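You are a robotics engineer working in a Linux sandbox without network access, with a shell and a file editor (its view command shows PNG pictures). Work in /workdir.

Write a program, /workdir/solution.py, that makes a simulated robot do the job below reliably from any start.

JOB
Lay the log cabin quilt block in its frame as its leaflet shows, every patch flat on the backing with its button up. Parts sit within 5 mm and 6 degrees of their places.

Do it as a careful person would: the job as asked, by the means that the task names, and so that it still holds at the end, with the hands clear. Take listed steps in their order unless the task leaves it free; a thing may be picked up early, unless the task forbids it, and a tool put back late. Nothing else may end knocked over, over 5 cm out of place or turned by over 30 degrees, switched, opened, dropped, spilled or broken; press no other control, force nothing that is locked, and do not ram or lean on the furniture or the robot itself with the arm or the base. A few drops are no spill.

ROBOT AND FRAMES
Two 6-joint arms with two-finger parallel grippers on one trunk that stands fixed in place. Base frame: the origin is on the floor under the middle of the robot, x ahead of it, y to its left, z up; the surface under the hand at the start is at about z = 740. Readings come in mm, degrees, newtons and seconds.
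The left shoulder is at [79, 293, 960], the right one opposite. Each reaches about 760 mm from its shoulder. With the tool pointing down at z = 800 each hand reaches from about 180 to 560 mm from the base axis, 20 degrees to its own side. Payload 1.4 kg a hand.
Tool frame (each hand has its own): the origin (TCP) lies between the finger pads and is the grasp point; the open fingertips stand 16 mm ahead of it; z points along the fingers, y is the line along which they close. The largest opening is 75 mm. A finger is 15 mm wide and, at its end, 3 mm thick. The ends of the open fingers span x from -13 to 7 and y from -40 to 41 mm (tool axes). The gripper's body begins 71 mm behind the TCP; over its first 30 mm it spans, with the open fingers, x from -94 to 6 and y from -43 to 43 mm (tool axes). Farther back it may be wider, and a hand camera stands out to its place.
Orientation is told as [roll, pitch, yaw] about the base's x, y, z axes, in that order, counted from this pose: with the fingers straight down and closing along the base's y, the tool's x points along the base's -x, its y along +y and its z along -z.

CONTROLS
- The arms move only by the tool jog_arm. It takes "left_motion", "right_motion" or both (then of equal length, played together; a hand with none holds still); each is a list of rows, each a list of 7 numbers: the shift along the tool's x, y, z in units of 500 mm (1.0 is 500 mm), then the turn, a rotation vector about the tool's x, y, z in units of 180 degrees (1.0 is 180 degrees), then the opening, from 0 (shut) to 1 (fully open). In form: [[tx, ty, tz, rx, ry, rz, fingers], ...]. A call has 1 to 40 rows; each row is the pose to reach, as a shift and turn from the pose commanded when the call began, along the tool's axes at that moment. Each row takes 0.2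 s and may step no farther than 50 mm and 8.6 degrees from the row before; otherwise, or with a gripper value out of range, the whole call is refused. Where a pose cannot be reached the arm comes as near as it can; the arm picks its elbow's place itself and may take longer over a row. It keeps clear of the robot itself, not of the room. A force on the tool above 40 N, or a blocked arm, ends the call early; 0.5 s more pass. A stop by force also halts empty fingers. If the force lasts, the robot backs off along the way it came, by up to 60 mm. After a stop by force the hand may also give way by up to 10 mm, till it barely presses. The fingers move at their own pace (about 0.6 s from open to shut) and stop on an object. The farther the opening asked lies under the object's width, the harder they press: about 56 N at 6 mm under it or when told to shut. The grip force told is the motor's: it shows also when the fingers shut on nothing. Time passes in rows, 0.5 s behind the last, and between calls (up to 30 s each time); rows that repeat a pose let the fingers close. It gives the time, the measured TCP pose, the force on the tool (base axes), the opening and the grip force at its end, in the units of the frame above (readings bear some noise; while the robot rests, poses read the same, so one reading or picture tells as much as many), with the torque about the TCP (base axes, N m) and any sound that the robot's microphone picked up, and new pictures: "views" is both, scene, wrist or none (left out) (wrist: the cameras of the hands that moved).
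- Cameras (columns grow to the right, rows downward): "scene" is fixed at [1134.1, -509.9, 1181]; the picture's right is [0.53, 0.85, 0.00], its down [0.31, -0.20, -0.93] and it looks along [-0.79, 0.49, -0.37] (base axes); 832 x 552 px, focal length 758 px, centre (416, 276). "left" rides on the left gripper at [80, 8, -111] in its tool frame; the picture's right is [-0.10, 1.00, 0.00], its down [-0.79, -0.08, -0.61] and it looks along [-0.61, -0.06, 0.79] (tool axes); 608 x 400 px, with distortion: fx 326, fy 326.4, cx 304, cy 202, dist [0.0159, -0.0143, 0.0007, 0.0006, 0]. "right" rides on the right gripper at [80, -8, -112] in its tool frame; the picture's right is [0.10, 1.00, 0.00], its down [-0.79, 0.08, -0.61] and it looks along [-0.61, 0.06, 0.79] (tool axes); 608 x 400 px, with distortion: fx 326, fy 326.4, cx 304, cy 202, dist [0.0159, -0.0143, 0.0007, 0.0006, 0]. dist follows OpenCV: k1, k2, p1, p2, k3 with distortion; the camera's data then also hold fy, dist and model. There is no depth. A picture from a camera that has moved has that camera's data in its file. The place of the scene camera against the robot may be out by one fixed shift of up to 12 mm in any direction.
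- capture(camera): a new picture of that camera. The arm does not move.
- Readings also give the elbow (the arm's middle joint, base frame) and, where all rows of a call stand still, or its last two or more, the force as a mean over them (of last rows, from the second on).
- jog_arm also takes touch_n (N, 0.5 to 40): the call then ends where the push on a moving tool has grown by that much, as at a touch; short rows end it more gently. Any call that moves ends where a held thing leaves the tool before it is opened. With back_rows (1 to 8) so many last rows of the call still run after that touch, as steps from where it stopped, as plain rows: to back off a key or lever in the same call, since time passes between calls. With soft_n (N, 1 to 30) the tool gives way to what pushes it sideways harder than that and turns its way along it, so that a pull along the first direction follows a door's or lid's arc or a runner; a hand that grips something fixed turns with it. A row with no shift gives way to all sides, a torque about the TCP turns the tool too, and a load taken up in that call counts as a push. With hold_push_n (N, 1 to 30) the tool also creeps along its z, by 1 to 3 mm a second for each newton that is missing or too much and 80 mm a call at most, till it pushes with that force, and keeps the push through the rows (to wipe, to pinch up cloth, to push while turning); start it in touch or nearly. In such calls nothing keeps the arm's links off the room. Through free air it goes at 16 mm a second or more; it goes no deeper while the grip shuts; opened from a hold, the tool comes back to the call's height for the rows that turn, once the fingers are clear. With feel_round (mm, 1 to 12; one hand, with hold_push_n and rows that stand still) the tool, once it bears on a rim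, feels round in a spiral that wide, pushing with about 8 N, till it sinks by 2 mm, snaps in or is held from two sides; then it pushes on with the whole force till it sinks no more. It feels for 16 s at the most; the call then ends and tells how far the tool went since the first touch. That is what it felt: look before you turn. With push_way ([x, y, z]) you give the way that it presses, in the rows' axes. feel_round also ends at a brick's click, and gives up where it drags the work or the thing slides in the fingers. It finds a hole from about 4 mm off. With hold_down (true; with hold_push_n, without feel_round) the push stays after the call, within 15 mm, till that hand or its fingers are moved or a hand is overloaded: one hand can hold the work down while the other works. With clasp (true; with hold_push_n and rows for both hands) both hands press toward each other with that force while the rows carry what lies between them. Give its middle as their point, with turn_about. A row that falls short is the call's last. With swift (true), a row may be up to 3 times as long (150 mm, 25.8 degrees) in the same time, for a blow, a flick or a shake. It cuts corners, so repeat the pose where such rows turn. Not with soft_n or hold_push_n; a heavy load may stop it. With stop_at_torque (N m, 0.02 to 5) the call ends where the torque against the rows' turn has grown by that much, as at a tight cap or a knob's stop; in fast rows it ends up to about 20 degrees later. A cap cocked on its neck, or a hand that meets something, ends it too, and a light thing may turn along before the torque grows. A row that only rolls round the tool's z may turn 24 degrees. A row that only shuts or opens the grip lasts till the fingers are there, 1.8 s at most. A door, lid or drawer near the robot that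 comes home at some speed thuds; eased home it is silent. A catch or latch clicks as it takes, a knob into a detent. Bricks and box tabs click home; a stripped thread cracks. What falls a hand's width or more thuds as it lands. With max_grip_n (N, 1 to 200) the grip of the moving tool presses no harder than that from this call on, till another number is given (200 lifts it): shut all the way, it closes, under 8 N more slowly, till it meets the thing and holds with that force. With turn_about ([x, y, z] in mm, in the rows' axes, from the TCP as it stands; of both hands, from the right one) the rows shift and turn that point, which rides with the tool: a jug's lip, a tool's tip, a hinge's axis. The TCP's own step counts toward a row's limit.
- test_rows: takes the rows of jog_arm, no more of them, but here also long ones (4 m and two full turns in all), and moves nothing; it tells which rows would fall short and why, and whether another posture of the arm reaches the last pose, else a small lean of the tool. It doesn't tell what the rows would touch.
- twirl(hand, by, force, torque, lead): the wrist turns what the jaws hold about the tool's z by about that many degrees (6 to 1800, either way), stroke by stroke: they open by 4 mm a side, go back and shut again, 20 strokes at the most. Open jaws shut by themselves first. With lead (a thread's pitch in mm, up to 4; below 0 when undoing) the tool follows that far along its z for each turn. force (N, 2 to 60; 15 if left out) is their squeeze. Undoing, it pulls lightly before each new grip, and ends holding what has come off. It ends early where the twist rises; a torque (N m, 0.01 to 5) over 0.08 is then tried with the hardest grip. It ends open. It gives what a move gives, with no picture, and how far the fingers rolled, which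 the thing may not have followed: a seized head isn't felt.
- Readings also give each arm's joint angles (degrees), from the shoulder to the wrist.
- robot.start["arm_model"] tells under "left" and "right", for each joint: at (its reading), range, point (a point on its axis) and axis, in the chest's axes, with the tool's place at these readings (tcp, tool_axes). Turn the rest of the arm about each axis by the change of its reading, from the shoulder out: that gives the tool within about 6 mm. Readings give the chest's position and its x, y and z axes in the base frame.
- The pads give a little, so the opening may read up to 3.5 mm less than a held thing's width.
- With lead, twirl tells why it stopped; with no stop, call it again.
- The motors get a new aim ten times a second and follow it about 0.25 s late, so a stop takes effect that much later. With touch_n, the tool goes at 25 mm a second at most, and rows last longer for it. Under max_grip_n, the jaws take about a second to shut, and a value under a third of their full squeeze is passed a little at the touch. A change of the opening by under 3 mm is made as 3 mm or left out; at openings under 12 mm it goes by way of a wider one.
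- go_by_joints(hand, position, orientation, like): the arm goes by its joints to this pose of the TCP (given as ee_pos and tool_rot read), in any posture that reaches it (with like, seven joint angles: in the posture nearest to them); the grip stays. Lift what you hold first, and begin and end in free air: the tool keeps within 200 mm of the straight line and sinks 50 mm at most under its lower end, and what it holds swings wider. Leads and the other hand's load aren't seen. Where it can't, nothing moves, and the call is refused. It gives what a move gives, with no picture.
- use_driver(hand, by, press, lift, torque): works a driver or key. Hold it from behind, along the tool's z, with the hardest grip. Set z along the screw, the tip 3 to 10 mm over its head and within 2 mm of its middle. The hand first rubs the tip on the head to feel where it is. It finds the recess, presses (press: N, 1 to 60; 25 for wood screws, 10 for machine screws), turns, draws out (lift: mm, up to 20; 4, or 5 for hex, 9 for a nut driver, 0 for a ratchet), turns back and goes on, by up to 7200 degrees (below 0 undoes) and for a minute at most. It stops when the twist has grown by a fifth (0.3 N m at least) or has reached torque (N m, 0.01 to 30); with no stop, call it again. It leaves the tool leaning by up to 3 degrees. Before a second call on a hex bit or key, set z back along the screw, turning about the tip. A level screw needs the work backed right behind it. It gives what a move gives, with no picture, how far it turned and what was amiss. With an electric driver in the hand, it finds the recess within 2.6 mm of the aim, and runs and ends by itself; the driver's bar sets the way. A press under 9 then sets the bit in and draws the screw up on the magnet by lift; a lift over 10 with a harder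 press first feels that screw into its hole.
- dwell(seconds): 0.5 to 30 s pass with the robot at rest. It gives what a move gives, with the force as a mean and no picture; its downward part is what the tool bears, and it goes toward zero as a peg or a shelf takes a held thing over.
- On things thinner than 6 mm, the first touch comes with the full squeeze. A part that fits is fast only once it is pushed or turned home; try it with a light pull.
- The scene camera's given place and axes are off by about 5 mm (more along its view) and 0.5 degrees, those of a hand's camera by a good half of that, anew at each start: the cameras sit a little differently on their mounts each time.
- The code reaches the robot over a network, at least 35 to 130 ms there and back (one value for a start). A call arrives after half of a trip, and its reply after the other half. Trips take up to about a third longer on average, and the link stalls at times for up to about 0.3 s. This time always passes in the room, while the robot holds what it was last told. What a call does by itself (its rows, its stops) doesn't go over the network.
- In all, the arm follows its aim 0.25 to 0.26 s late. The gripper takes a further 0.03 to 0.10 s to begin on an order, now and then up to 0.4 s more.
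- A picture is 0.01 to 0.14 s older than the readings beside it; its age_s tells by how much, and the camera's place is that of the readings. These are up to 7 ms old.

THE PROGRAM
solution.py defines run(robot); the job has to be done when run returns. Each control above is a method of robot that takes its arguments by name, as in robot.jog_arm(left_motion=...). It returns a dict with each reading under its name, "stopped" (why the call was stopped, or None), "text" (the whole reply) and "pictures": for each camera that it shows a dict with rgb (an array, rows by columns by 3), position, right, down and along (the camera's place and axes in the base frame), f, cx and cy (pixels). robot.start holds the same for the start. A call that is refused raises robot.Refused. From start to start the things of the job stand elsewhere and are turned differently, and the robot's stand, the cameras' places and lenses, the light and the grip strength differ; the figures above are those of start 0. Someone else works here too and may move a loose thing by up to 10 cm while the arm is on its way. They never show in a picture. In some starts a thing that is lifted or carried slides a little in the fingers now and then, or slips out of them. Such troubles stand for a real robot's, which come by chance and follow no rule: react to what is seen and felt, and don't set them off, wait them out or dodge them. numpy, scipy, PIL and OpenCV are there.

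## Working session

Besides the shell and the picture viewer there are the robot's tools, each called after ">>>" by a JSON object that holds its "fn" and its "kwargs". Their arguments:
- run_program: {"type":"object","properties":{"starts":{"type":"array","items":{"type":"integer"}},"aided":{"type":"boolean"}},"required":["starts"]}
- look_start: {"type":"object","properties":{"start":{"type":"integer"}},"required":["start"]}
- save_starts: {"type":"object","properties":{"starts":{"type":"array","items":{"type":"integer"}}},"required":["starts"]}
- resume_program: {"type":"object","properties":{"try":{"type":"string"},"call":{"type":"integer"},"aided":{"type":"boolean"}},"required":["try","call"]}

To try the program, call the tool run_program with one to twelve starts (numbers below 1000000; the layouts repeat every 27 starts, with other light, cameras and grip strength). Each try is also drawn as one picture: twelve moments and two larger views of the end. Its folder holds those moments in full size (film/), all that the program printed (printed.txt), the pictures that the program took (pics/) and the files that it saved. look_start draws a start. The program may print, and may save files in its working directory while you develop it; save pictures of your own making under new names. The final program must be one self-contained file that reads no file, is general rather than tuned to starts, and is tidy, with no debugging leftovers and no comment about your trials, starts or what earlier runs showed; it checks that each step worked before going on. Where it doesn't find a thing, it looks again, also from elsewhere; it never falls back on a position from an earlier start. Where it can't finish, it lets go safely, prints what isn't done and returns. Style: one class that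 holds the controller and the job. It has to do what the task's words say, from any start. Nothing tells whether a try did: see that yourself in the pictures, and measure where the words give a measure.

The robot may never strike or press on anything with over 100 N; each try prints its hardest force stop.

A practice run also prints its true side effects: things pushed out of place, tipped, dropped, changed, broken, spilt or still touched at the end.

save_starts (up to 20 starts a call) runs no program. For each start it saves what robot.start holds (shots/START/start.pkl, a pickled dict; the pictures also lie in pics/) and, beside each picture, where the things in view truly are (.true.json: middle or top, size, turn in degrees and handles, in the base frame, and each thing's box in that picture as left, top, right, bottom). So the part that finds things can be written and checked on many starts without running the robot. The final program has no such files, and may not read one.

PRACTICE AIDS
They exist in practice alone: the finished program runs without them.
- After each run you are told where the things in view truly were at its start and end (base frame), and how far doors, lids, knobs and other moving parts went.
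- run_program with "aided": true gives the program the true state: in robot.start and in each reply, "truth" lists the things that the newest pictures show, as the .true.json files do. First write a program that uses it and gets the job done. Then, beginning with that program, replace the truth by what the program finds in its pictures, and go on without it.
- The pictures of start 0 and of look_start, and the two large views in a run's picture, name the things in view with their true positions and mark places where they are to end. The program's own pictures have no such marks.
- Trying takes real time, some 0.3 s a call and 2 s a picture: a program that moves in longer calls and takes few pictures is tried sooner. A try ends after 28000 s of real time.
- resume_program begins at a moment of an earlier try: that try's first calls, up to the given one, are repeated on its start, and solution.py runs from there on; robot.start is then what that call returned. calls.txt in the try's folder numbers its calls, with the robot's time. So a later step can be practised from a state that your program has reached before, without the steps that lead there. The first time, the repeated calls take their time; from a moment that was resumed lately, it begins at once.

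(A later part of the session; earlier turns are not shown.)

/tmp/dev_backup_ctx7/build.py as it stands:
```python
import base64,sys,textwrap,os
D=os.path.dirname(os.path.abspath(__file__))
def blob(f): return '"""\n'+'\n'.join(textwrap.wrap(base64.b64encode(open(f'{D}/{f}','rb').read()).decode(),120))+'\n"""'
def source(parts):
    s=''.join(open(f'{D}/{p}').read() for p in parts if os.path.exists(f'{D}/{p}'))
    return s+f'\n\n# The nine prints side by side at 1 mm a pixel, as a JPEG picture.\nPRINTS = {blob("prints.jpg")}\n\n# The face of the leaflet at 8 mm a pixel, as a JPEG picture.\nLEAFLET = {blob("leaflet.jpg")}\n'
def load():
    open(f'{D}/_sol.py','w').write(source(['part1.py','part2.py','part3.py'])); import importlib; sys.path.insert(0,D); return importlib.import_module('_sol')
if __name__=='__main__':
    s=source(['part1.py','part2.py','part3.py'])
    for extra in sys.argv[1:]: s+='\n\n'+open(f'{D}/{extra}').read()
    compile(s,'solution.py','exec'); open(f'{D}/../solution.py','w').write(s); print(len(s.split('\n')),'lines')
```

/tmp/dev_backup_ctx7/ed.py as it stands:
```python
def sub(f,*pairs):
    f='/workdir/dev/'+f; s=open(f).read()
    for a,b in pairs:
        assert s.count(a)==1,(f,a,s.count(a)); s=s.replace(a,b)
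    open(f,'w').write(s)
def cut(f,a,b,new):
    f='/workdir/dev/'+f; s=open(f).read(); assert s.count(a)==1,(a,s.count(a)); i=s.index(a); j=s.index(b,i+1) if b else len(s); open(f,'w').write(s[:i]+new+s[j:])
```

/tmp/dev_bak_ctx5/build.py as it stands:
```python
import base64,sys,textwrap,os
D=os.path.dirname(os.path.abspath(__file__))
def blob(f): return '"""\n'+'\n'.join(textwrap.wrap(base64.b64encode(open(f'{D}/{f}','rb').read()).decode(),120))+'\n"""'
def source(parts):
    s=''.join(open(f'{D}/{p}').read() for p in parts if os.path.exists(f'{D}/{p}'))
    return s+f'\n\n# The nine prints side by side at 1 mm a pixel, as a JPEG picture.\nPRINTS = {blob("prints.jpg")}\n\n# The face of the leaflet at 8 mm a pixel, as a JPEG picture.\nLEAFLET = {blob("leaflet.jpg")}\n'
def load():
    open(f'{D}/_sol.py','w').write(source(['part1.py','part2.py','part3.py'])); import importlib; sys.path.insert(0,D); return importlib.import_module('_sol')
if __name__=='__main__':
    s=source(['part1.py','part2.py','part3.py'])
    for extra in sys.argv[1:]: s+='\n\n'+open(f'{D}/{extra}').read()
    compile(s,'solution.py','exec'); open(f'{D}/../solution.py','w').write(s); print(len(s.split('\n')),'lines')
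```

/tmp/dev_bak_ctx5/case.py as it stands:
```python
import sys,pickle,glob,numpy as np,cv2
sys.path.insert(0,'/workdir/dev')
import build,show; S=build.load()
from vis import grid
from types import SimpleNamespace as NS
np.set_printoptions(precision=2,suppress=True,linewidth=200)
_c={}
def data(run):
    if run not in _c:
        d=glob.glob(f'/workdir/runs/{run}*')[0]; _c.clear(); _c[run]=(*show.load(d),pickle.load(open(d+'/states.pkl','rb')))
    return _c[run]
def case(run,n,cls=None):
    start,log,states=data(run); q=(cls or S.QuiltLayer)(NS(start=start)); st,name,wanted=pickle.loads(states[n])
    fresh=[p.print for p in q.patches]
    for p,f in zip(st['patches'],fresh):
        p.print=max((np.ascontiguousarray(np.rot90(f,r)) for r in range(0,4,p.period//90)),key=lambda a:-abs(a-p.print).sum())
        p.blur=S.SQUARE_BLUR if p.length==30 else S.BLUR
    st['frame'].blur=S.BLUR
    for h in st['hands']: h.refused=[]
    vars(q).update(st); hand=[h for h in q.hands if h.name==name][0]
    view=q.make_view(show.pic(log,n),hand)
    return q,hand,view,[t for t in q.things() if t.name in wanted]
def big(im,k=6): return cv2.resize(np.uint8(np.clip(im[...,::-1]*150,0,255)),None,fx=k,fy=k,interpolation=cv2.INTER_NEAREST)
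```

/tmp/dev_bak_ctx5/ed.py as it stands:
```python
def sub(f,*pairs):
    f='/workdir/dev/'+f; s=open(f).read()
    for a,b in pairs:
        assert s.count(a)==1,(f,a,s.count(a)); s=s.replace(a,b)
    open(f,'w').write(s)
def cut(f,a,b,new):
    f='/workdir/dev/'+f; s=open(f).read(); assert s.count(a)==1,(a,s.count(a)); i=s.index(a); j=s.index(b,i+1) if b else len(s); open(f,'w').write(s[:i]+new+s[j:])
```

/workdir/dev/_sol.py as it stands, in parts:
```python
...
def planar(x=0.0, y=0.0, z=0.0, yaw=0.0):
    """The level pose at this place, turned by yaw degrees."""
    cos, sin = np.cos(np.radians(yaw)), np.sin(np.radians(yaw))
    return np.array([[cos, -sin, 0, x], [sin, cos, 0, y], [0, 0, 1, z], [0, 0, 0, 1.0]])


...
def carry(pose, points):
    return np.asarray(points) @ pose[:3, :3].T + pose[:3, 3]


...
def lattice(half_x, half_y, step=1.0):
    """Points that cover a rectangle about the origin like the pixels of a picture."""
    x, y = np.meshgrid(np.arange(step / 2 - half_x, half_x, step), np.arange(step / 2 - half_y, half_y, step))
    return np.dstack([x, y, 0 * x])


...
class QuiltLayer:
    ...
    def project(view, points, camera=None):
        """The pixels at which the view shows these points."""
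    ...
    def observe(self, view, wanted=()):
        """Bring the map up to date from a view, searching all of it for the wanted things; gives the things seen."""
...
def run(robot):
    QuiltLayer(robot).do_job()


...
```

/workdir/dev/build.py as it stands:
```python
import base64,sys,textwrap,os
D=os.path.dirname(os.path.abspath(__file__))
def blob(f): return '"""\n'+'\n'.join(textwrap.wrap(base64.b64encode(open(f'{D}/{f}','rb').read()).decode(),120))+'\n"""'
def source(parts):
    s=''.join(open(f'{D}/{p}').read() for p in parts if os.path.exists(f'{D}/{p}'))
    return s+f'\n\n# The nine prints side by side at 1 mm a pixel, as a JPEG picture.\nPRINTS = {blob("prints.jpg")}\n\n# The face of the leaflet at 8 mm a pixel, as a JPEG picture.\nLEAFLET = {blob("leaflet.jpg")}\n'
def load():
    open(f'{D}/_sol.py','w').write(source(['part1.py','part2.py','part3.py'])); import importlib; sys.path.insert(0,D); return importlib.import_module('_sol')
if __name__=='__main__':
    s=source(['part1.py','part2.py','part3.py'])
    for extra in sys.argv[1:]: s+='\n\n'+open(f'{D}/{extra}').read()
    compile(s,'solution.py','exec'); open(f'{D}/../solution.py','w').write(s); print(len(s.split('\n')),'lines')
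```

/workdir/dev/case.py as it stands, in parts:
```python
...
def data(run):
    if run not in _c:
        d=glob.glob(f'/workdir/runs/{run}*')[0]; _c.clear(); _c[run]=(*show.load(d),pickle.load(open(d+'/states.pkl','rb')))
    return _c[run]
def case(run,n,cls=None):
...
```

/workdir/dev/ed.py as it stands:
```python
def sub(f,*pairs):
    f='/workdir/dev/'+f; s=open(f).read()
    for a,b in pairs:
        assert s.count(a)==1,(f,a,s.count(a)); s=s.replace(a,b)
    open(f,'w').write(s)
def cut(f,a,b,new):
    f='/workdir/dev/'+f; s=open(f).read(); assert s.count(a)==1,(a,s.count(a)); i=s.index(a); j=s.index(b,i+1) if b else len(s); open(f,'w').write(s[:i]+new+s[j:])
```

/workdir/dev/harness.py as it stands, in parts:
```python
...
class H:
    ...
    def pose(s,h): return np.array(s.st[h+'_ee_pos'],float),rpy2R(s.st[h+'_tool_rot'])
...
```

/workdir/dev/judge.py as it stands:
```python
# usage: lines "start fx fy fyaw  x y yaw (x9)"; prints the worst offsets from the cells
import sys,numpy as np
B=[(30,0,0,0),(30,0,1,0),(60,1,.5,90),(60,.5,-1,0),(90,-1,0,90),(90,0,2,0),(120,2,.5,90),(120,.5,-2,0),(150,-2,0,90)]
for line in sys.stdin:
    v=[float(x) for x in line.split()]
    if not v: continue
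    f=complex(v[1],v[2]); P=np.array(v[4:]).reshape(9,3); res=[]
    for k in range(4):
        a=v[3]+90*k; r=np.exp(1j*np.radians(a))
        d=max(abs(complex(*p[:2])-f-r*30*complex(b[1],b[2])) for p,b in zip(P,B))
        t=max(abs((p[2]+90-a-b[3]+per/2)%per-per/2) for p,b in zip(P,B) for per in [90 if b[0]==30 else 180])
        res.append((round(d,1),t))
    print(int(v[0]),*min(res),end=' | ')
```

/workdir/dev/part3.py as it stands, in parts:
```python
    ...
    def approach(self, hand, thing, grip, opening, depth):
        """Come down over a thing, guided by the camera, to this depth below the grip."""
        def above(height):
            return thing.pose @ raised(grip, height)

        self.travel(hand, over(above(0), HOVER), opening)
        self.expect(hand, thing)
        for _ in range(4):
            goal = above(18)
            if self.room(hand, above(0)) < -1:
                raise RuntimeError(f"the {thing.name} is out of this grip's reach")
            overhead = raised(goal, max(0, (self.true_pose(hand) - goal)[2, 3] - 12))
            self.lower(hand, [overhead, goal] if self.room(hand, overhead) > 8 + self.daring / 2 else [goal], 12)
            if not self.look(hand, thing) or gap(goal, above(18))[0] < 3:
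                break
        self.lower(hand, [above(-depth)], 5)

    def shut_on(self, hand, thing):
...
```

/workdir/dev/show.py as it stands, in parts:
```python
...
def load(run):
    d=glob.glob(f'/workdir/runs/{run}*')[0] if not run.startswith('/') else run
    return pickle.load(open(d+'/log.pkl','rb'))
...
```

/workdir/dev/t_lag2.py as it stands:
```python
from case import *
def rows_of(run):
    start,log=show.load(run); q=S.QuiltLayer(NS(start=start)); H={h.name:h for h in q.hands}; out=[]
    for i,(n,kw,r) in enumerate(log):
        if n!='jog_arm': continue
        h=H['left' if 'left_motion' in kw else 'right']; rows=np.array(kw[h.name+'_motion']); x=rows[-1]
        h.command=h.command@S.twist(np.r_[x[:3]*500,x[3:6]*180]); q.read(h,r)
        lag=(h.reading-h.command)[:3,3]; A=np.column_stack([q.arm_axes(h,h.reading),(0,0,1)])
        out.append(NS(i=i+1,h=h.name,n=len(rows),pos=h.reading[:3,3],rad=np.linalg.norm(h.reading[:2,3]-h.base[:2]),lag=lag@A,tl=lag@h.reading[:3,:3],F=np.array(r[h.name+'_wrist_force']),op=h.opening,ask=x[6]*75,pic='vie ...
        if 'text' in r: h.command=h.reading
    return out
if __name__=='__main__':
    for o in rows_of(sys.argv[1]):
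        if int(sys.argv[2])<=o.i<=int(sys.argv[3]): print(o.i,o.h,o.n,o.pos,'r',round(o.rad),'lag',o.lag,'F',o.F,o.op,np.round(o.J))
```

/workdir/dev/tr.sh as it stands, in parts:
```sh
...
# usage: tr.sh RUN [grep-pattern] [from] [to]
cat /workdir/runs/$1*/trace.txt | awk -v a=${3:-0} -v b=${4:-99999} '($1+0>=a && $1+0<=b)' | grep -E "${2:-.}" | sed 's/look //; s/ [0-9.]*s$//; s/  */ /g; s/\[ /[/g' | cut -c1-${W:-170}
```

```bash
cd /workdir/dev && cat > t_pre.py <<'E'
from t_lag2 import *
A=pickle.load(open('/tmp/rows.pkl','rb')); X=[]
for k,o in enumerate(A):
    if o.ask==0 and o.n==4 and abs(A[k-1].ask-24)<0.1 and A[k-2].pic and (o.ok or A[k-1].ok) and int(o.run[:3])>=27:
        X.append((A[k-2],A[k-1],o))
print(len(X))
L=np.array([np.linalg.norm(a.lag[:2]-(1,0)) for a,b,c in X]); print(np.percentile(L,[50,90,99,100]))
for a,b,c in sorted(X,key=lambda x:-np.linalg.norm(x[0].lag[:2]-(1,0)))[:12]: print(a.run,a.i,a.h[0],a.pos,'lag',a.lag,'tool',a.tl[:2],'->',b.lag,b.F,c.op)
print('missed/stopped/high')
for a,b,c in X:
    if not 12<c.op<14 or c.stop or b.lag[2]>12: print(a.run,a.i,a.h[0],a.pos,'lag',a.lag,'->',b.lag,'tool',b.tl[:2],b.F,c.op,bool(c.stop))
print('stops')
for k,o in enumerate(A):
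    if o.stop and 'force' in o.stop: print(o.run,o.i,o.n,o.ask,A[k-1].ask,o.pos,o.op,A[k-1].F,o.stop[:40])
E
python t_pre.py
```

```text
818
[1.18 2.26 3.41 8.79]
048_start5030 77 l [241.1 249.9 786.3] lag [ 9.75 -0.75  1.79] tool [-7.   -6.79] -> [ 9.6  -1.24 18.33] [ 2.1  1.7 27.1] 0.0
032_start2004 74 l [447.5 136.1 781.7] lag [-2.72 -1.78 -5.52] tool [-3.13 -2.32] -> [ 1.49 -2.81  6.74] [-6.1  2.5  3.9] 12.2
035_start2013 155 r [178.2 163.3 788.9] lag [-1.84 -2.85 -2.12] tool [-3.39 -1.91] -> [ 1.38 -2.14  9.08] [0.2 0.  2.1] 12.7
036_start3005 68 l [ 185.8 -107.9  786.7] lag [-1.38  3.19 -1.6 ] tool [-1.54  3.34] -> [ 1.19  1.39 10.83] [-1.2  2.1  4.2] 12.2
035_start3012 147 r [180.1 161.1 789.6] lag [-1.08 -3.22 -2.36] tool [-4.05 -0.82] -> [ 0.47 -2.3   8.09] [-1.1 -2.1  1.9] 13.0
035_start3012 163 r [252.4 102.1 794. ] lag [ 0.74 -3.7   4.15] tool [-2.72  1.29] -> [ 1.78 -3.29  8.66] [ 0.8 -1.1  1.6] 12.2
035_start2013 211 r [197.9  34.9 789.9] lag [ 0.02 -3.52  4.16] tool [-1.89 -2.17] -> [ 1.06 -3.11  8.15] [0.1 0.4 1.9] 12.7
035_start2009 219 r [314.2 209.  796.3] lag [-1.26 -2.62  1.08] tool [-2.54 -0.25] -> [ 0.63 -1.27  9.27] [ 1.  -0.2  2.7] 12.3
035_start3039 69 l [554.   31.3 787.2] lag [1.58 3.38 4.68] tool [-3.33  3.37] -> [ 1.31  4.15 10.82] [ 6.3 -3.7  2.5] 12.3
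035_start3012 265 r [345.   72.7 791.9] lag [ 1.05 -3.36  4.93] tool [-3.44  0.63] -> [ 1.52 -2.84  8.28] [-0.5 -1.8  2.2] 13.0
032_start2006 41 r [425.5  87.5 795.2] lag [0.91 3.32 4.41] tool [-2.44  3.42] -> [1.27 1.57 7.22] [0.1 0.1 2.5] 12.4
030_start1013 86 r [ 625.2 -349.5  793.1] lag [-0.44  2.88  1.66] tool [0.49 2.7 ] -> [1.38 1.62 7.6 ] [ 1.5 -0.2  2.4] 12.2
missed/stopped/high
030_start1012 42 r [ 504.7 -191.8  785.3] lag [1.2  0.71 3.34] -> [2.75 0.47 8.42] tool [-0.85 -2.72] [0.  0.3 3.2] 12.0 False
030_start1022 56 r [ 560.1 -203.2  779. ] lag [ 1.31 -0.36  3.31] -> [ 1.85 -1.75 12.3 ] tool [ 1.36 -1.49] [-0.1 -0.1  3.3] 12.5 False
031_start1019 68 r [ 301.5 -231.5  781.3] lag [0.87 0.18 1.53] -> [ 1.16  0.75 13.13] tool [0.79 0.88] [-1.7 -1.  12.3] 12.4 False
031_start1024 131 r [ 563.4 -343.7  780.2] lag [1.99 0.34 3.69] -> [ 2.33  0.48 12.98] tool [ 0.45 -2.96] [-1.2  0.2  4.2] 12.5 False
032_start2002 106 l [537.7 -36.2 794.5] lag [0.83 1.43 3.54] -> [ 0.05  1.29 13.36] tool [-5.52  0.33] [0.2 0.2 3.9] 12.0 False
032_start2002 273 l [287.4 180.6 785.3] lag [2.08 1.02 2.5 ] -> [1.99 1.06 7.34] tool [-1.18  0.1 ] [0.  0.2 5.5] 12.0 False
032_start2010 70 r [ 301.5 -143.9  779.1] lag [ 1.41 -0.92  1.84] -> [ 1.07 -1.51 12.39] tool [-1.11 -1.8 ] [-0.5 -0.5  9.6] 12.3 False
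032_start2012 150 r [301.4 -22.2 788.5] lag [ 1.48 -1.83  2.44] -> [ 2.28 -1.23  7.59] tool [-1.93 -2.53] [ 1.4 -0.7  3.6] 12.0 False
032_start2021 60 r [ 623.4 -216.8  784. ] lag [2.23 1.62 4.94] -> [ 5.09  1.36 11.35] tool [-9.77  2.53] [-0.2 -0.6  1.2] 11.9 False
033_start2036 107 r [493.4 -28.1 781.5] lag [ 2.36 -1.34  4.63] -> [ 3.01 -3.3  14.62] tool [ 2.71 -3.91] [0.2 0.9 6.2] 12.3 False
035_start2009 71 r [338.1 -71.  780.9] lag [ 1.94 -0.2   2.47] -> [ 2.03 -0.28 12.7 ] tool [-2.96 -0.66] [-0.8 -2.1  8.5] 12.4 False
035_start2009 91 r [ 304.4 -166.1  782.3] lag [2.61 0.47 1.29] -> [ 2.31  1.87 13.81] tool [1.96 3.68] [-2.7 -2.5 15. ] 12.3 False
036_start3002 151 l [268.2 214.4 788.3] lag [ 1.59 -0.78  2.45] -> [1.93 0.13 6.84] tool [-0.71  1.08] [-1.5 -0.1  5.9] 12.0 False
036_start3004 73 r [543.3 -67.3 782.6] lag [0.57 0.9  4.1 ] -> [ 0.89  0.37 12.29] tool [ 1.67 -0.9 ] [-0.2 -0.3  3. ] 12.4 False
036_start3006 117 l [391.  200.8 782.7] lag [ 1.12 -0.62  2.29] -> [ 1.27 -0.87 12.06] tool [-1.82  0.14] [-1.5  0.8  6.2] 12.4 False
037_start3001 58 l [539.6 -25.6 798.4] lag [1.11 1.53 2.3 ] -> [ 1.52  1.2  13.36] tool [ 3.79 -2.46] [-2.2  1.9  2.7] 12.5 False
037_start3016 161 l [255.8 262.1 783.5] lag [-0.34 -0.04 -0.28] -> [ 0.19  0.06 10.54] tool [ 1.48 -1.06] [-3.4 -2.4 13.8] 12.0 False
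037_start3018 165 r [ 355.9 -119.9  785.4] lag [ 0.44 -0.51  1.95] -> [0.87 0.04 8.84] tool [-1.48 -1.22] [-0.4 -0.4  6.8] 12.0 False
041_start4006 97 l [370.5 142.3 784.9] lag [ 0.68 -0.34  1.34] -> [ 9.76 11.69 19.32] tool [-4.42 14.34] [ 5.  -0.1 11.7] 0.0 False
041_start4024 166 r [331.9  56.1 790.3] lag [ 1.36 -0.08  4.43] -> [ 2.36 -0.4   7.95] tool [-0.85  2.15] [0.8 1.5 4.8] 12.0 False
041_start4024 185 r [243.9  89.3 792.5] lag [ 1.57 -1.48  5.  ] -> [ 1.58 -1.66  7.85] tool [-1.41 -1.77] [-0.2  0.3  1.8] 12.0 False
048_start5030 77 l [241.1 249.9 786.3] lag [ 9.75 -0.75  1.79] -> [ 9.6  -1.24 18.33] tool [-4.48 -8.37] [ 2.1  1.7 27.1] 0.0 False
048_start5030 212 r [ 415.9 -223.7  786.8] lag [ 1.1  -1.26  3.13] -> [ 1.77 -1.    7.91] tool [-1.66  1.35] [-2.6 -0.3  3.9] 12.9 True
stops
048_start5030 214 4 0.0 24.0 [ 416.8 -223.1  771. ] 12.9 [-2.6 -0.3  3.9] stopped in row 1 (right hand): the force
```

```bash
cd /workdir/dev && for i in 1 2 3; do cp part$i.py part${i}_042.bak; done && python - <<'E'
from t_lag2 import *
A=pickle.load(open('/tmp/rows.pkl','rb'))
for ask in (24,44):
    L=[np.linalg.norm(o.lag[:2]) for k,o in enumerate(A[:-1]) if abs(o.ask-ask)<0.1 and not o.pic and A[k-1].pic and A[k+1].pic and o.pos[2]<805 and o.ok and int(o.run[:3])>=27]
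    print(ask,len(L),np.percentile(L,[50,90,99]),np.sort(L)[-6:])
from ed import sub
sub('part3.py',("""else [goal], 12)
            if not self.look""","""else [goal], 12)
            if norm((hand.reading - hand.command)[:2, 3]) > 0.3 * opening:
                hand.refused.append(hand.command)
                raise RuntimeError(f"the {hand.name} hand does not get over the {thing.name}")
            if not self.look"""))
ims=[]
for run,n in (('048_start5030',54),('048_start5033',None)):
    start,log,states=data(run)
    if n is None:
        n=[int(l.split()[0]) for l in open(glob.glob(f'/workdir/runs/{run}')[0]+'/trace.txt') if 'op74' in l and 'frame[' in l and 'look' in l and int(l.split()[0])>30][0]
    q,h,v,w=case(run,n); q.observe(v,w)
    G=S.carry(q.frame.pose@S.planar(z=9),S.lattice(105,105,0.35)); px=q.project(v,G).astype(np.float32)
    ims.append(cv2.remap(np.ascontiguousarray(v.raw[...,::-1]),px[...,0],px[...,1],cv2.INTER_CUBIC)[::-1])
cv2.imwrite('t.png',np.hstack(ims))
E
```

```text
24 845 [1.64 2.64 3.52] [3.86 3.87 3.92 4.08 4.76 9.89]
44 95 [1.66 2.72 3.14] [2.97 2.97 3.04 3.06 3.13 3.22]
```

View /workdir/dev/t.png

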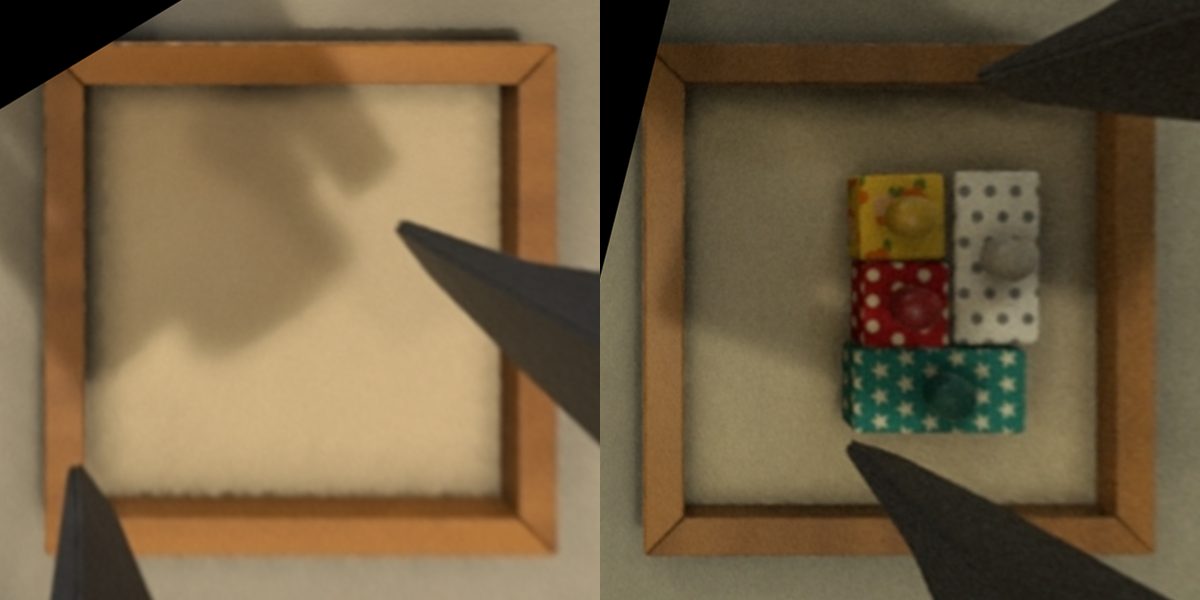

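View /workdir/start0/pics/000_scene.png

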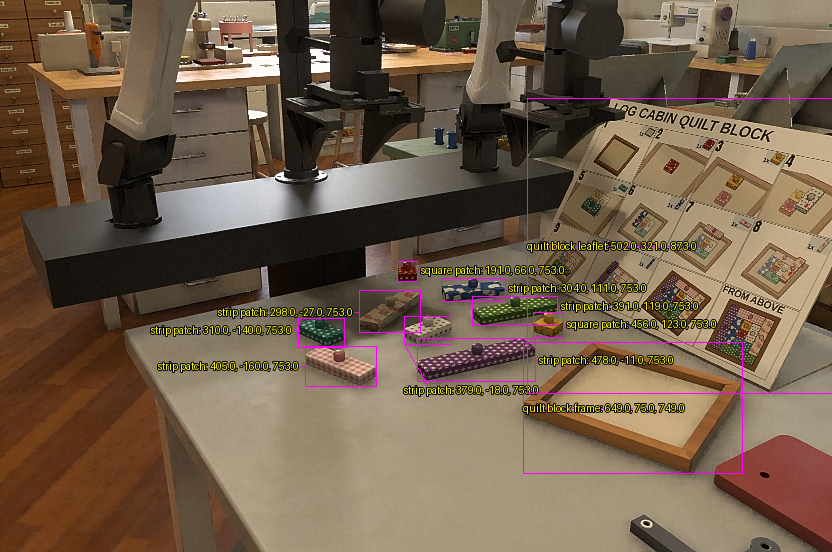

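```bash
cd /workdir && python dev/build.py && cp solution.py dev/solution_049.py && diff dev/solution_042.py solution.py; md5sum solution.py; awk 'length>120' solution.py | wc -l; python -m pyflakes solution.py 2>&1 | head
```

```text
1790 lines
1372a1373,1375
>             if norm((hand.reading - hand.command)[:2, 3]) > 0.3 * opening:
>                 hand.refused.append(hand.command)
>                 raise RuntimeError(f"the {hand.name} hand does not get over the {thing.name}")
a42123efafe0f5750b0458e5f6c9991f  solution.py
0
python3.13: No module named pyflakes
```

>>> {"fn": "run_program", "kwargs": {"starts": [5047,5048,5049,5050,5051,5052,5053,5054,5055,5056,5057,5058]}}

```text
start 5047: the program ran to its end; ended at 818 s after 327 calls; force stops 0; side effects: none; picture: runs/049_start5047/film.png
truly, at the start (base frame, mm): quilt block frame middle [658.0, -38.0, 749.0], turned 172.0 degrees; square patch middle [498.0, -161.0, 753.0], turned 146.0 degrees; square patch middle [244.0, -105.0, 753.0], turned 133.0 degrees; strip patch middle [593.0, -196.0, 753.0], turned 144.0 degrees; strip patch middle [437.0, -49.0, 753.0], turned 127.0 degrees; strip patch middle [400.0, -268.0, 753.0], turned -146.0 degrees; strip patch middle [293.0, 92.0, 753.0], turned 62.0 degrees; strip patch middle [329.0, -34.0, 753.0], turned -12.0 degrees; strip patch middle [187.0, 137.0, 753.0], turned 178.0 degrees; strip patch middle [473.0, 79.0, 753.0], turned -146.0 degrees; quilt block leaflet middle [525.0, 275.0, 873.0], turned 1.0 degrees
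truly, at the end (base frame, mm): quilt block frame middle [362.0, -259.0, 749.0], turned 173.0 degrees; square patch middle [362.0, -259.0, 761.0], turned -7.0 degrees; square patch middle [332.0, -255.0, 761.0], turned -97.0 degrees; strip patch middle [351.0, -227.0, 761.0], turned 83.0 degrees; strip patch middle [393.0, -248.0, 761.0], turned -7.0 degrees; strip patch middle [358.0, -288.0, 761.0], turned -97.0 degrees; strip patch middle [302.0, -250.0, 761.0], turned 173.0 degrees; strip patch middle [354.0, -197.0, 761.0], turned 82.0 degrees; strip patch middle [423.0, -251.0, 761.0], turned 173.0 degrees; strip patch middle [354.0, -318.0, 761.0], turned -97.0 degrees; quilt block leaflet middle [525.0, 275.0, 873.0], turned 1.0 degrees
Trying again: the fingers missed the green patch.
The block is laid.

start 5048: the program ran to its end; ended at 671 s after 280 calls; force stops 0; side effects: none; picture: runs/049_start5048/film.png
truly, at the start (base frame, mm): quilt block frame middle [670.0, -33.0, 749.0], turned -64.0 degrees; square patch middle [324.0, -75.0, 753.0], turned 1.0 degrees; square patch middle [282.0, 167.0, 753.0], turned -111.0 degrees; strip patch middle [344.0, 55.0, 753.0], turned 145.0 degrees; strip patch middle [257.0, 55.0, 753.0], turned 89.0 degrees; strip patch middle [416.0, -171.0, 753.0], turned -145.0 degrees; strip patch middle [509.0, -171.0, 753.0], turned 12.0 degrees; strip patch middle [406.0, -21.0, 753.0], turned 95.0 degrees; strip patch middle [450.0, 75.0, 753.0], turned 0.0 degrees; strip patch middle [508.0, 26.0, 753.0], turned 4.0 degrees; quilt block leaflet middle [541.0, 258.0, 873.0], turned -1.0 degrees
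truly, at the end (base frame, mm): quilt block frame middle [348.0, -262.0, 749.0], turned -64.0 degrees; square patch middle [348.0, -262.0, 761.0], turned 26.0 degrees; square patch middle [335.0, -235.0, 761.0], turned 116.0 degrees; strip patch middle [368.0, -235.0, 761.0], turned -154.0 degrees; strip patch middle [374.0, -282.0, 761.0], turned 116.0 degrees; strip patch middle [321.0, -274.0, 761.0], turned -154.0 degrees; strip patch middle [322.0, -207.0, 761.0], turned 116.0 degrees; strip patch middle [395.0, -222.0, 761.0], turned 26.0 degrees; strip patch middle [388.0, -308.0, 761.0], turned -64.0 degrees; strip patch middle [293.0, -288.0, 761.0], turned 26.0 degrees; quilt block leaflet middle [541.0, 258.0, 873.0], turned -1.0 degrees
The block is laid.

start 5049: the program ran to its end; ended at 635 s after 265 calls; force stops 0; side effects: none; picture: runs/049_start5049/film.png
truly, at the start (base frame, mm): quilt block frame middle [649.0, 75.0, 749.0], turned 22.0 degrees; square patch middle [191.0, 66.0, 753.0], turned -28.0 degrees; square patch middle [456.0, 123.0, 753.0], turned 19.0 degrees; strip patch middle [379.0, -18.0, 753.0], turned 10.0 degrees; strip patch middle [310.0, -140.0, 753.0], turned 104.0 degrees; strip patch middle [304.0, 111.0, 753.0], turned -20.0 degrees; strip patch middle [405.0, -160.0, 753.0], turned -69.0 degrees; strip patch middle [298.0, -27.0, 753.0], turned 29.0 degrees; strip patch middle [391.0, 119.0, 753.0], turned -10.0 degrees; strip patch middle [478.0, -11.0, 753.0], turned -8.0 degrees; quilt block leaflet middle [502.0, 321.0, 873.0], turned 0.0 degrees
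truly, at the end (base frame, mm): quilt block frame middle [493.0, -164.0, 749.0], turned 23.0 degrees; square patch middle [493.0, -164.0, 761.0], turned -67.0 degrees; square patch middle [482.0, -137.0, 761.0], turned 23.0 degrees; strip patch middle [514.0, -139.0, 761.0], turned 23.0 degrees; strip patch middle [518.0, -185.0, 761.0], turned 113.0 degrees; strip patch middle [466.0, -175.0, 761.0], turned 23.0 degrees; strip patch middle [470.0, -108.0, 761.0], turned -67.0 degrees; strip patch middle [542.0, -126.0, 761.0], turned 23.0 degrees; strip patch middle [531.0, -213.0, 761.0], turned -67.0 degrees; strip patch middle [438.0, -188.0, 761.0], turned 23.0 degrees; quilt block leaflet middle [502.0, 321.0, 873.0], turned 0.0 degrees
Trying again: the yellow patch is out of this grip's reach.
The block is laid.

start 5050: the program ran to its end; ended at 793 s after 329 calls; force stops 0; side effects: none; picture: runs/049_start5050/film.png
truly, at the start (base frame, mm): quilt block frame middle [633.0, 58.0, 749.0], turned -88.0 degrees; square patch middle [276.0, -166.0, 753.0], turned 128.0 degrees; square patch middle [229.0, -81.0, 753.0], turned -173.0 degrees; strip patch middle [324.0, -53.0, 753.0], turned -15.0 degrees; strip patch middle [225.0, 30.0, 753.0], turned 32.0 degrees; strip patch middle [331.0, 59.0, 753.0], turned -14.0 degrees; strip patch middle [446.0, -239.0, 753.0], turned -143.0 degrees; strip patch middle [508.0, -124.0, 753.0], turned -97.0 degrees; strip patch middle [401.0, 77.0, 753.0], turned 1.0 degrees; strip patch middle [481.0, 74.0, 753.0], turned -25.0 degrees; quilt block leaflet middle [483.0, 270.0, 873.0], turned 1.0 degrees
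truly, at the end (base frame, mm): quilt block frame middle [362.0, -284.0, 749.0], turned -89.0 degrees; square patch middle [361.0, -283.0, 761.0], turned 1.0 degrees; square patch middle [332.0, -284.0, 761.0], turned 91.0 degrees; strip patch middle [346.0, -254.0, 761.0], turned 91.0 degrees; strip patch middle [391.0, -268.0, 761.0], turned 1.0 degrees; strip patch middle [362.0, -313.0, 761.0], turned 91.0 degrees; strip patch middle [302.0, -284.0, 761.0], turned -179.0 degrees; strip patch middle [345.0, -224.0, 761.0], turned -89.0 degrees; strip patch middle [421.0, -267.0, 761.0], turned -179.0 degrees; strip patch middle [363.0, -343.0, 761.0], turned -88.0 degrees; quilt block leaflet middle [483.0, 270.0, 873.0], turned 1.0 degrees
Trying again: the frame was not where expected.
Trying again: the frame is out of this grip's reach.
The block is laid.

start 5051: the program ran to its end; ended at 615 s after 250 calls; force stops 0; side effects: none; picture: runs/049_start5051/film.png
truly, at the start (base frame, mm): quilt block frame middle [695.0, -64.0, 749.0], turned 166.0 degrees; square patch middle [435.0, -151.0, 753.0], turned -91.0 degrees; square patch middle [283.0, 136.0, 753.0], turned 19.0 degrees; strip patch middle [266.0, 263.0, 753.0], turned 69.0 degrees; strip patch middle [274.0, -154.0, 753.0], turned 173.0 degrees; strip patch middle [269.0, 26.0, 753.0], turned -31.0 degrees; strip patch middle [480.0, -93.0, 753.0], turned 104.0 degrees; strip patch middle [354.0, -171.0, 753.0], turned 159.0 degrees; strip patch middle [394.0, 94.0, 753.0], turned -16.0 degrees; strip patch middle [486.0, 52.0, 753.0], turned 13.0 degrees; quilt block leaflet middle [545.0, 274.0, 873.0], turned 0.0 degrees
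truly, at the end (base frame, mm): quilt block frame middle [519.0, -273.0, 749.0], turned 166.0 degrees; square patch middle [519.0, -272.0, 761.0], turned -104.0 degrees; square patch middle [491.0, -265.0, 761.0], turned -14.0 degrees; strip patch middle [512.0, -240.0, 761.0], turned 76.0 degrees; strip patch middle [551.0, -265.0, 761.0], turned -14.0 degrees; strip patch middle [512.0, -301.0, 761.0], turned -104.0 degrees; strip patch middle [461.0, -257.0, 761.0], turned 166.0 degrees; strip patch middle [519.0, -210.0, 761.0], turned 76.0 degrees; strip patch middle [581.0, -272.0, 761.0], turned -14.0 degrees; strip patch middle [504.0, -330.0, 761.0], turned -104.0 degrees; quilt block leaflet middle [545.0, 274.0, 873.0], turned 0.0 degrees
The block is laid.

start 5052: the program ran to its end; ended at 668 s after 272 calls; force stops 0; side effects: none; picture: runs/049_start5052/film.png
truly, at the start (base frame, mm): quilt block frame middle [645.0, -30.0, 749.0], turned -146.0 degrees; square patch middle [381.0, 4.0, 753.0], turned -107.0 degrees; square patch middle [198.0, 178.0, 753.0], turned 37.0 degrees; strip patch middle [354.0, -247.0, 753.0], turned -40.0 degrees; strip patch middle [267.0, 8.0, 753.0], turned 97.0 degrees; strip patch middle [357.0, 95.0, 753.0], turned -19.0 degrees; strip patch middle [259.0, 111.0, 753.0], turned -176.0 degrees; strip patch middle [456.0, 71.0, 753.0], turned -22.0 degrees; quilt block leaflet middle [423.0, -98.0, 897.0], turned -176.0 degrees
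truly, at the end (base frame, mm): quilt block frame middle [452.0, 208.0, 749.0], turned -147.0 degrees; square patch middle [452.0, 209.0, 761.0], turned -58.0 degrees; square patch middle [436.0, 234.0, 761.0], turned 122.0 degrees; strip patch middle [469.0, 237.0, 761.0], turned -148.0 degrees; strip patch middle [481.0, 192.0, 761.0], turned 122.0 degrees; strip patch middle [427.0, 193.0, 761.0], turned 32.0 degrees; strip patch middle [421.0, 259.0, 761.0], turned -58.0 degrees; strip patch middle [495.0, 254.0, 761.0], turned -148.0 degrees; strip patch middle [497.0, 167.0, 761.0], turned -58.0 degrees; strip patch middle [402.0, 177.0, 761.0], turned 32.0 degrees; quilt block leaflet middle [426.0, -106.0, 873.0], turned -173.0 degrees
The block is laid.

start 5053: the program ran to its end; ended at 727 s after 326 calls; force stops 0; side effects: none; picture: runs/049_start5053/film.png
truly, at the start (base frame, mm): quilt block frame middle [740.0, 128.0, 749.0], turned 69.0 degrees; square patch middle [529.0, -17.0, 753.0], turned 97.0 degrees; square patch middle [362.0, 137.0, 753.0], turned -66.0 degrees; strip patch middle [365.0, 224.0, 753.0], turned 13.0 degrees; strip patch middle [313.0, 59.0, 753.0], turned -10.0 degrees; strip patch middle [473.0, 137.0, 753.0], turned -7.0 degrees; strip patch middle [724.0, -93.0, 753.0], turned 58.0 degrees; strip patch middle [433.0, 17.0, 753.0], turned 97.0 degrees; strip patch middle [377.0, -154.0, 753.0], turned -6.0 degrees; strip patch middle [539.0, 136.0, 753.0], turned 176.0 degrees; quilt block leaflet middle [595.0, 374.0, 873.0], turned 0.0 degrees
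truly, at the end (base frame, mm): quilt block frame middle [489.0, 133.0, 749.0], turned 69.0 degrees; square patch middle [489.0, 133.0, 761.0], turned 69.0 degrees; square patch middle [461.0, 144.0, 761.0], turned -111.0 degrees; strip patch middle [485.0, 166.0, 761.0], turned 69.0 degrees; strip patch middle [521.0, 136.0, 761.0], turned -21.0 degrees; strip patch middle [478.0, 106.0, 761.0], turned 69.0 degrees; strip patch middle [433.0, 155.0, 761.0], turned 159.0 degrees; strip patch middle [496.0, 194.0, 761.0], turned 69.0 degrees; strip patch middle [550.0, 126.0, 761.0], turned -21.0 degrees; strip patch middle [468.0, 77.0, 761.0], turned -111.0 degrees; quilt block leaflet middle [595.0, 374.0, 873.0], turned 0.0 degrees
Trying again: the frame is out of this grip's reach.
Trying again: the teal patch was not where expected.
The block is laid.

start 5054: the program ran to its end; ended at 733 s after 299 calls; force stops 0; side effects: none; picture: runs/049_start5054/film.png
truly, at the start (base frame, mm): quilt block frame middle [707.0, 114.0, 749.0], turned 12.0 degrees; square patch middle [433.0, -54.0, 753.0], turned 101.0 degrees; square patch middle [266.0, 216.0, 753.0], turned -173.0 degrees; strip patch middle [344.0, -64.0, 753.0], turned -57.0 degrees; strip patch middle [264.0, 80.0, 753.0], turned -175.0 degrees; strip patch middle [364.0, 197.0, 753.0], turned 66.0 degrees; strip patch middle [303.0, -149.0, 753.0], turned 122.0 degrees; strip patch middle [363.0, 63.0, 753.0], turned 5.0 degrees; strip patch middle [556.0, -95.0, 753.0], turned 50.0 degrees; strip patch middle [513.0, 103.0, 753.0], turned 135.0 degrees; quilt block leaflet middle [496.0, 376.0, 873.0], turned -2.0 degrees
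truly, at the end (base frame, mm): quilt block frame middle [405.0, 40.0, 749.0], turned 12.0 degrees; square patch middle [405.0, 41.0, 761.0], turned -168.0 degrees; square patch middle [399.0, 70.0, 761.0], turned -78.0 degrees; strip patch middle [431.0, 62.0, 761.0], turned 12.0 degrees; strip patch middle [426.0, 15.0, 761.0], turned -78.0 degrees; strip patch middle [376.0, 35.0, 761.0], turned -168.0 degrees; strip patch middle [393.0, 99.0, 761.0], turned 102.0 degrees; strip patch middle [460.0, 68.0, 761.0], turned 12.0 degrees; strip patch middle [432.0, -15.0, 761.0], turned -78.0 degrees; strip patch middle [346.0, 27.0, 761.0], turned -168.0 degrees; quilt block leaflet middle [496.0, 376.0, 873.0], turned -2.0 degrees
The block is laid.

start 5055: the program ran to its end; ended at 811 s after 330 calls; force stops 0; side effects: none; picture: runs/049_start5055/film.png
truly, at the start (base frame, mm): quilt block frame middle [679.0, 65.0, 749.0], turned -160.0 degrees; square patch middle [522.0, -67.0, 753.0], turned 65.0 degrees; square patch middle [436.0, -77.0, 753.0], turned -70.0 degrees; strip patch middle [338.0, -82.0, 753.0], turned -36.0 degrees; strip patch middle [506.0, -153.0, 753.0], turned 16.0 degrees; strip patch middle [342.0, 113.0, 753.0], turned -4.0 degrees; strip patch middle [255.0, 147.0, 753.0], turned 53.0 degrees; strip patch middle [405.0, 12.0, 753.0], turned -102.0 degrees; strip patch middle [450.0, 141.0, 753.0], turned 2.0 degrees; strip patch middle [518.0, 117.0, 753.0], turned 9.0 degrees; quilt block leaflet middle [574.0, 328.0, 873.0], turned -1.0 degrees
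truly, at the end (base frame, mm): quilt block frame middle [490.0, -216.0, 749.0], turned -162.0 degrees; square patch middle [491.0, -217.0, 761.0], turned 108.0 degrees; square patch middle [481.0, -189.0, 761.0], turned -72.0 degrees; strip patch middle [514.0, -193.0, 761.0], turned -162.0 degrees; strip patch middle [514.0, -240.0, 761.0], turned 109.0 degrees; strip patch middle [463.0, -226.0, 761.0], turned -162.0 degrees; strip patch middle [472.0, -159.0, 761.0], turned -71.0 degrees; strip patch middle [543.0, -183.0, 761.0], turned 18.0 degrees; strip patch middle [524.0, -268.0, 761.0], turned -71.0 degrees; strip patch middle [435.0, -236.0, 761.0], turned -162.0 degrees; quilt block leaflet middle [574.0, 328.0, 873.0], turned -1.0 degrees
Trying again: the yellow patch slipped from the fingers.
The block is laid.

start 5056: the program ran to its end; ended at 624 s after 270 calls; force stops 0; side effects: none; picture: runs/049_start5056/film.png
truly, at the start (base frame, mm): quilt block frame middle [690.0, -59.0, 749.0], turned 177.0 degrees; square patch middle [546.0, -64.0, 753.0], turned 144.0 degrees; square patch middle [297.0, -189.0, 753.0], turned 166.0 degrees; strip patch middle [427.0, -37.0, 753.0], turned -113.0 degrees; strip patch middle [375.0, 89.0, 753.0], turned 173.0 degrees; strip patch middle [295.0, 66.0, 753.0], turned -15.0 degrees; strip patch middle [395.0, -297.0, 753.0], turned -71.0 degrees; strip patch middle [538.0, -176.0, 753.0], turned -152.0 degrees; strip patch middle [453.0, 78.0, 753.0], turned -2.0 degrees; strip patch middle [528.0, 49.0, 753.0], turned -3.0 degrees; quilt block leaflet middle [560.0, 258.0, 873.0], turned 1.0 degrees
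truly, at the end (base frame, mm): quilt block frame middle [416.0, -137.0, 749.0], turned -169.0 degrees; square patch middle [416.0, -137.0, 761.0], turned 100.0 degrees; square patch middle [387.0, -142.0, 761.0], turned -170.0 degrees; strip patch middle [396.0, -110.0, 761.0], turned -80.0 degrees; strip patch middle [442.0, -116.0, 761.0], turned -170.0 degrees; strip patch middle [421.0, -166.0, 761.0], turned 100.0 degrees; strip patch middle [357.0, -147.0, 761.0], turned 11.0 degrees; strip patch middle [390.0, -80.0, 761.0], turned 101.0 degrees; strip patch middle [472.0, -110.0, 761.0], turned 11.0 degrees; strip patch middle [427.0, -195.0, 761.0], turned -79.0 degrees; quilt block leaflet middle [560.0, 258.0, 873.0], turned 1.0 degrees
The block is laid.

start 5057: the program ran to its end; ended at 640 s after 257 calls; force stops 0; side effects: none; picture: runs/049_start5057/film.png
truly, at the start (base frame, mm): quilt block frame middle [624.0, 65.0, 749.0], turned 14.0 degrees; square patch middle [190.0, -106.0, 753.0], turned 161.0 degrees; square patch middle [232.0, 254.0, 753.0], turned 109.0 degrees; strip patch middle [234.0, -204.0, 753.0], turned 135.0 degrees; strip patch middle [224.0, 70.0, 753.0], turned 80.0 degrees; strip patch middle [568.0, -145.0, 753.0], turned -64.0 degrees; strip patch middle [305.0, 152.0, 753.0], turned -10.0 degrees; strip patch middle [347.0, 12.0, 753.0], turned 7.0 degrees; strip patch middle [416.0, -225.0, 753.0], turned 103.0 degrees; strip patch middle [430.0, 77.0, 753.0], turned 24.0 degrees; quilt block leaflet middle [575.0, 292.0, 873.0], turned 0.0 degrees
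truly, at the end (base frame, mm): quilt block frame middle [365.0, -31.0, 749.0], turned 16.0 degrees; square patch middle [366.0, -30.0, 761.0], turned -164.0 degrees; square patch middle [357.0, -2.0, 761.0], turned -164.0 degrees; strip patch middle [390.0, -8.0, 761.0], turned -164.0 degrees; strip patch middle [388.0, -54.0, 761.0], turned 106.0 degrees; strip patch middle [337.0, -38.0, 761.0], turned -164.0 degrees; strip patch middle [349.0, 28.0, 761.0], turned -74.0 degrees; strip patch middle [419.0, 1.0, 761.0], turned 16.0 degrees; strip patch middle [397.0, -83.0, 761.0], turned 106.0 degrees; strip patch middle [308.0, -47.0, 761.0], turned -164.0 degrees; quilt block leaflet middle [575.0, 292.0, 873.0], turned 0.0 degrees
Trying again: the white patch was not where expected.
The block is laid.

start 5058: the program ran to its end; ended at 734 s after 313 calls; force stops 0; side effects: none; picture: runs/049_start5058/film.png
truly, at the start (base frame, mm): quilt block frame middle [677.0, 82.0, 749.0], turned -94.0 degrees; square patch middle [293.0, 72.0, 753.0], turned -171.0 degrees; square patch middle [364.0, 110.0, 753.0], turned 5.0 degrees; strip patch middle [522.0, 202.0, 753.0], turned -71.0 degrees; strip patch middle [306.0, 228.0, 753.0], turned 6.0 degrees; strip patch middle [259.0, 334.0, 753.0], turned -131.0 degrees; strip patch middle [634.0, -159.0, 753.0], turned 98.0 degrees; strip patch middle [368.0, -17.0, 753.0], turned 0.0 degrees; strip patch middle [479.0, 4.0, 753.0], turned -129.0 degrees; strip patch middle [383.0, -135.0, 753.0], turned 69.0 degrees; quilt block leaflet middle [529.0, 381.0, 873.0], turned 0.0 degrees
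truly, at the end (base frame, mm): quilt block frame middle [451.0, 127.0, 749.0], turned -109.0 degrees; square patch middle [452.0, 127.0, 761.0], turned -109.0 degrees; square patch middle [461.0, 155.0, 761.0], turned -19.0 degrees; strip patch middle [484.0, 132.0, 761.0], turned 161.0 degrees; strip patch middle [456.0, 94.0, 761.0], turned 71.0 degrees; strip patch middle [424.0, 137.0, 761.0], turned -19.0 degrees; strip patch middle [472.0, 184.0, 761.0], turned 71.0 degrees; strip patch middle [514.0, 122.0, 761.0], turned -19.0 degrees; strip patch middle [447.0, 66.0, 761.0], turned -109.0 degrees; strip patch middle [396.0, 146.0, 761.0], turned 161.0 degrees; quilt block leaflet middle [529.0, 381.0, 873.0], turned 0.0 degrees
The block is laid.
```

```bash
cd /workdir && cat > dev/j49.txt <<'E'
5047 362 -259 173 362 -259 -7 332 -255 -97 351 -227 83 393 -248 -7 358 -288 -97 302 -250 173 354 -197 82 423 -251 173 354 -318 -97
5048 348 -262 -64 348 -262 26 335 -235 116 368 -235 -154 374 -282 116 321 -274 -154 322 -207 116 395 -222 26 388 -308 -64 293 -288 26
5049 493 -164 23 493 -164 -67 482 -137 23 514 -139 23 518 -185 113 466 -175 23 470 -108 -67 542 -126 23 531 -213 -67 438 -188 23
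5050 362 -284 -89 361 -283 1 332 -284 91 346 -254 91 391 -268 1 362 -313 91 302 -284 -179 345 -224 -89 421 -267 -179 363 -343 -88
5051 519 -273 166 519 -272 -104 491 -265 -14 512 -240 76 551 -265 -14 512 -301 -104 461 -257 166 519 -210 76 581 -272 -14 504 -330 -104
5052 452 208 -147 452 209 -58 436 234 122 469 237 -148 481 192 122 427 193 32 421 259 -58 495 254 -148 497 167 -58 402 177 32
5053 489 133 69 489 133 69 461 144 -111 485 166 69 521 136 -21 478 106 69 433 155 159 496 194 69 550 126 -21 468 77 -111
5054 405 40 12 405 41 -168 399 70 -78 431 62 12 426 15 -78 376 35 -168 393 99 102 460 68 12 432 -15 -78 346 27 -168
5055 490 -216 -162 491 -217 108 481 -189 -72 514 -193 -162 514 -240 109 463 -226 -162 472 -159 -71 543 -183 18 524 -268 -71 435 -236 -162
5056 416 -137 -169 416 -137 100 387 -142 -170 396 -110 -80 442 -116 -170 421 -166 100 357 -147 11 390 -80 101 472 -110 11 427 -195 -79
5057 365 -31 16 366 -30 -164 357 -2 -164 390 -8 -164 388 -54 106 337 -38 -164 349 28 -74 419 1 16 397 -83 106 308 -47 -164
5058 451 127 -109 452 127 -109 461 155 -19 484 132 161 456 94 71 424 137 -19 472 184 71 514 122 -19 447 66 -109 396 146 161
E
python dev/judge.py < dev/j49.txt
```

```text
5047 1.7 1.0 | 5048 1.4 0.0 | 5049 0.9 0.0 | 5050 1.4 1.0 | 5051 1.5 0.0 | 5052 1.8 1.0 | 5053 1.4 0.0 | 5054 1.3 0.0 | 5055 2.5 1.0 | 5056 1.5 1.0 | 5057 1.9 0.0 | 5058 1.8 0.0 | 
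```

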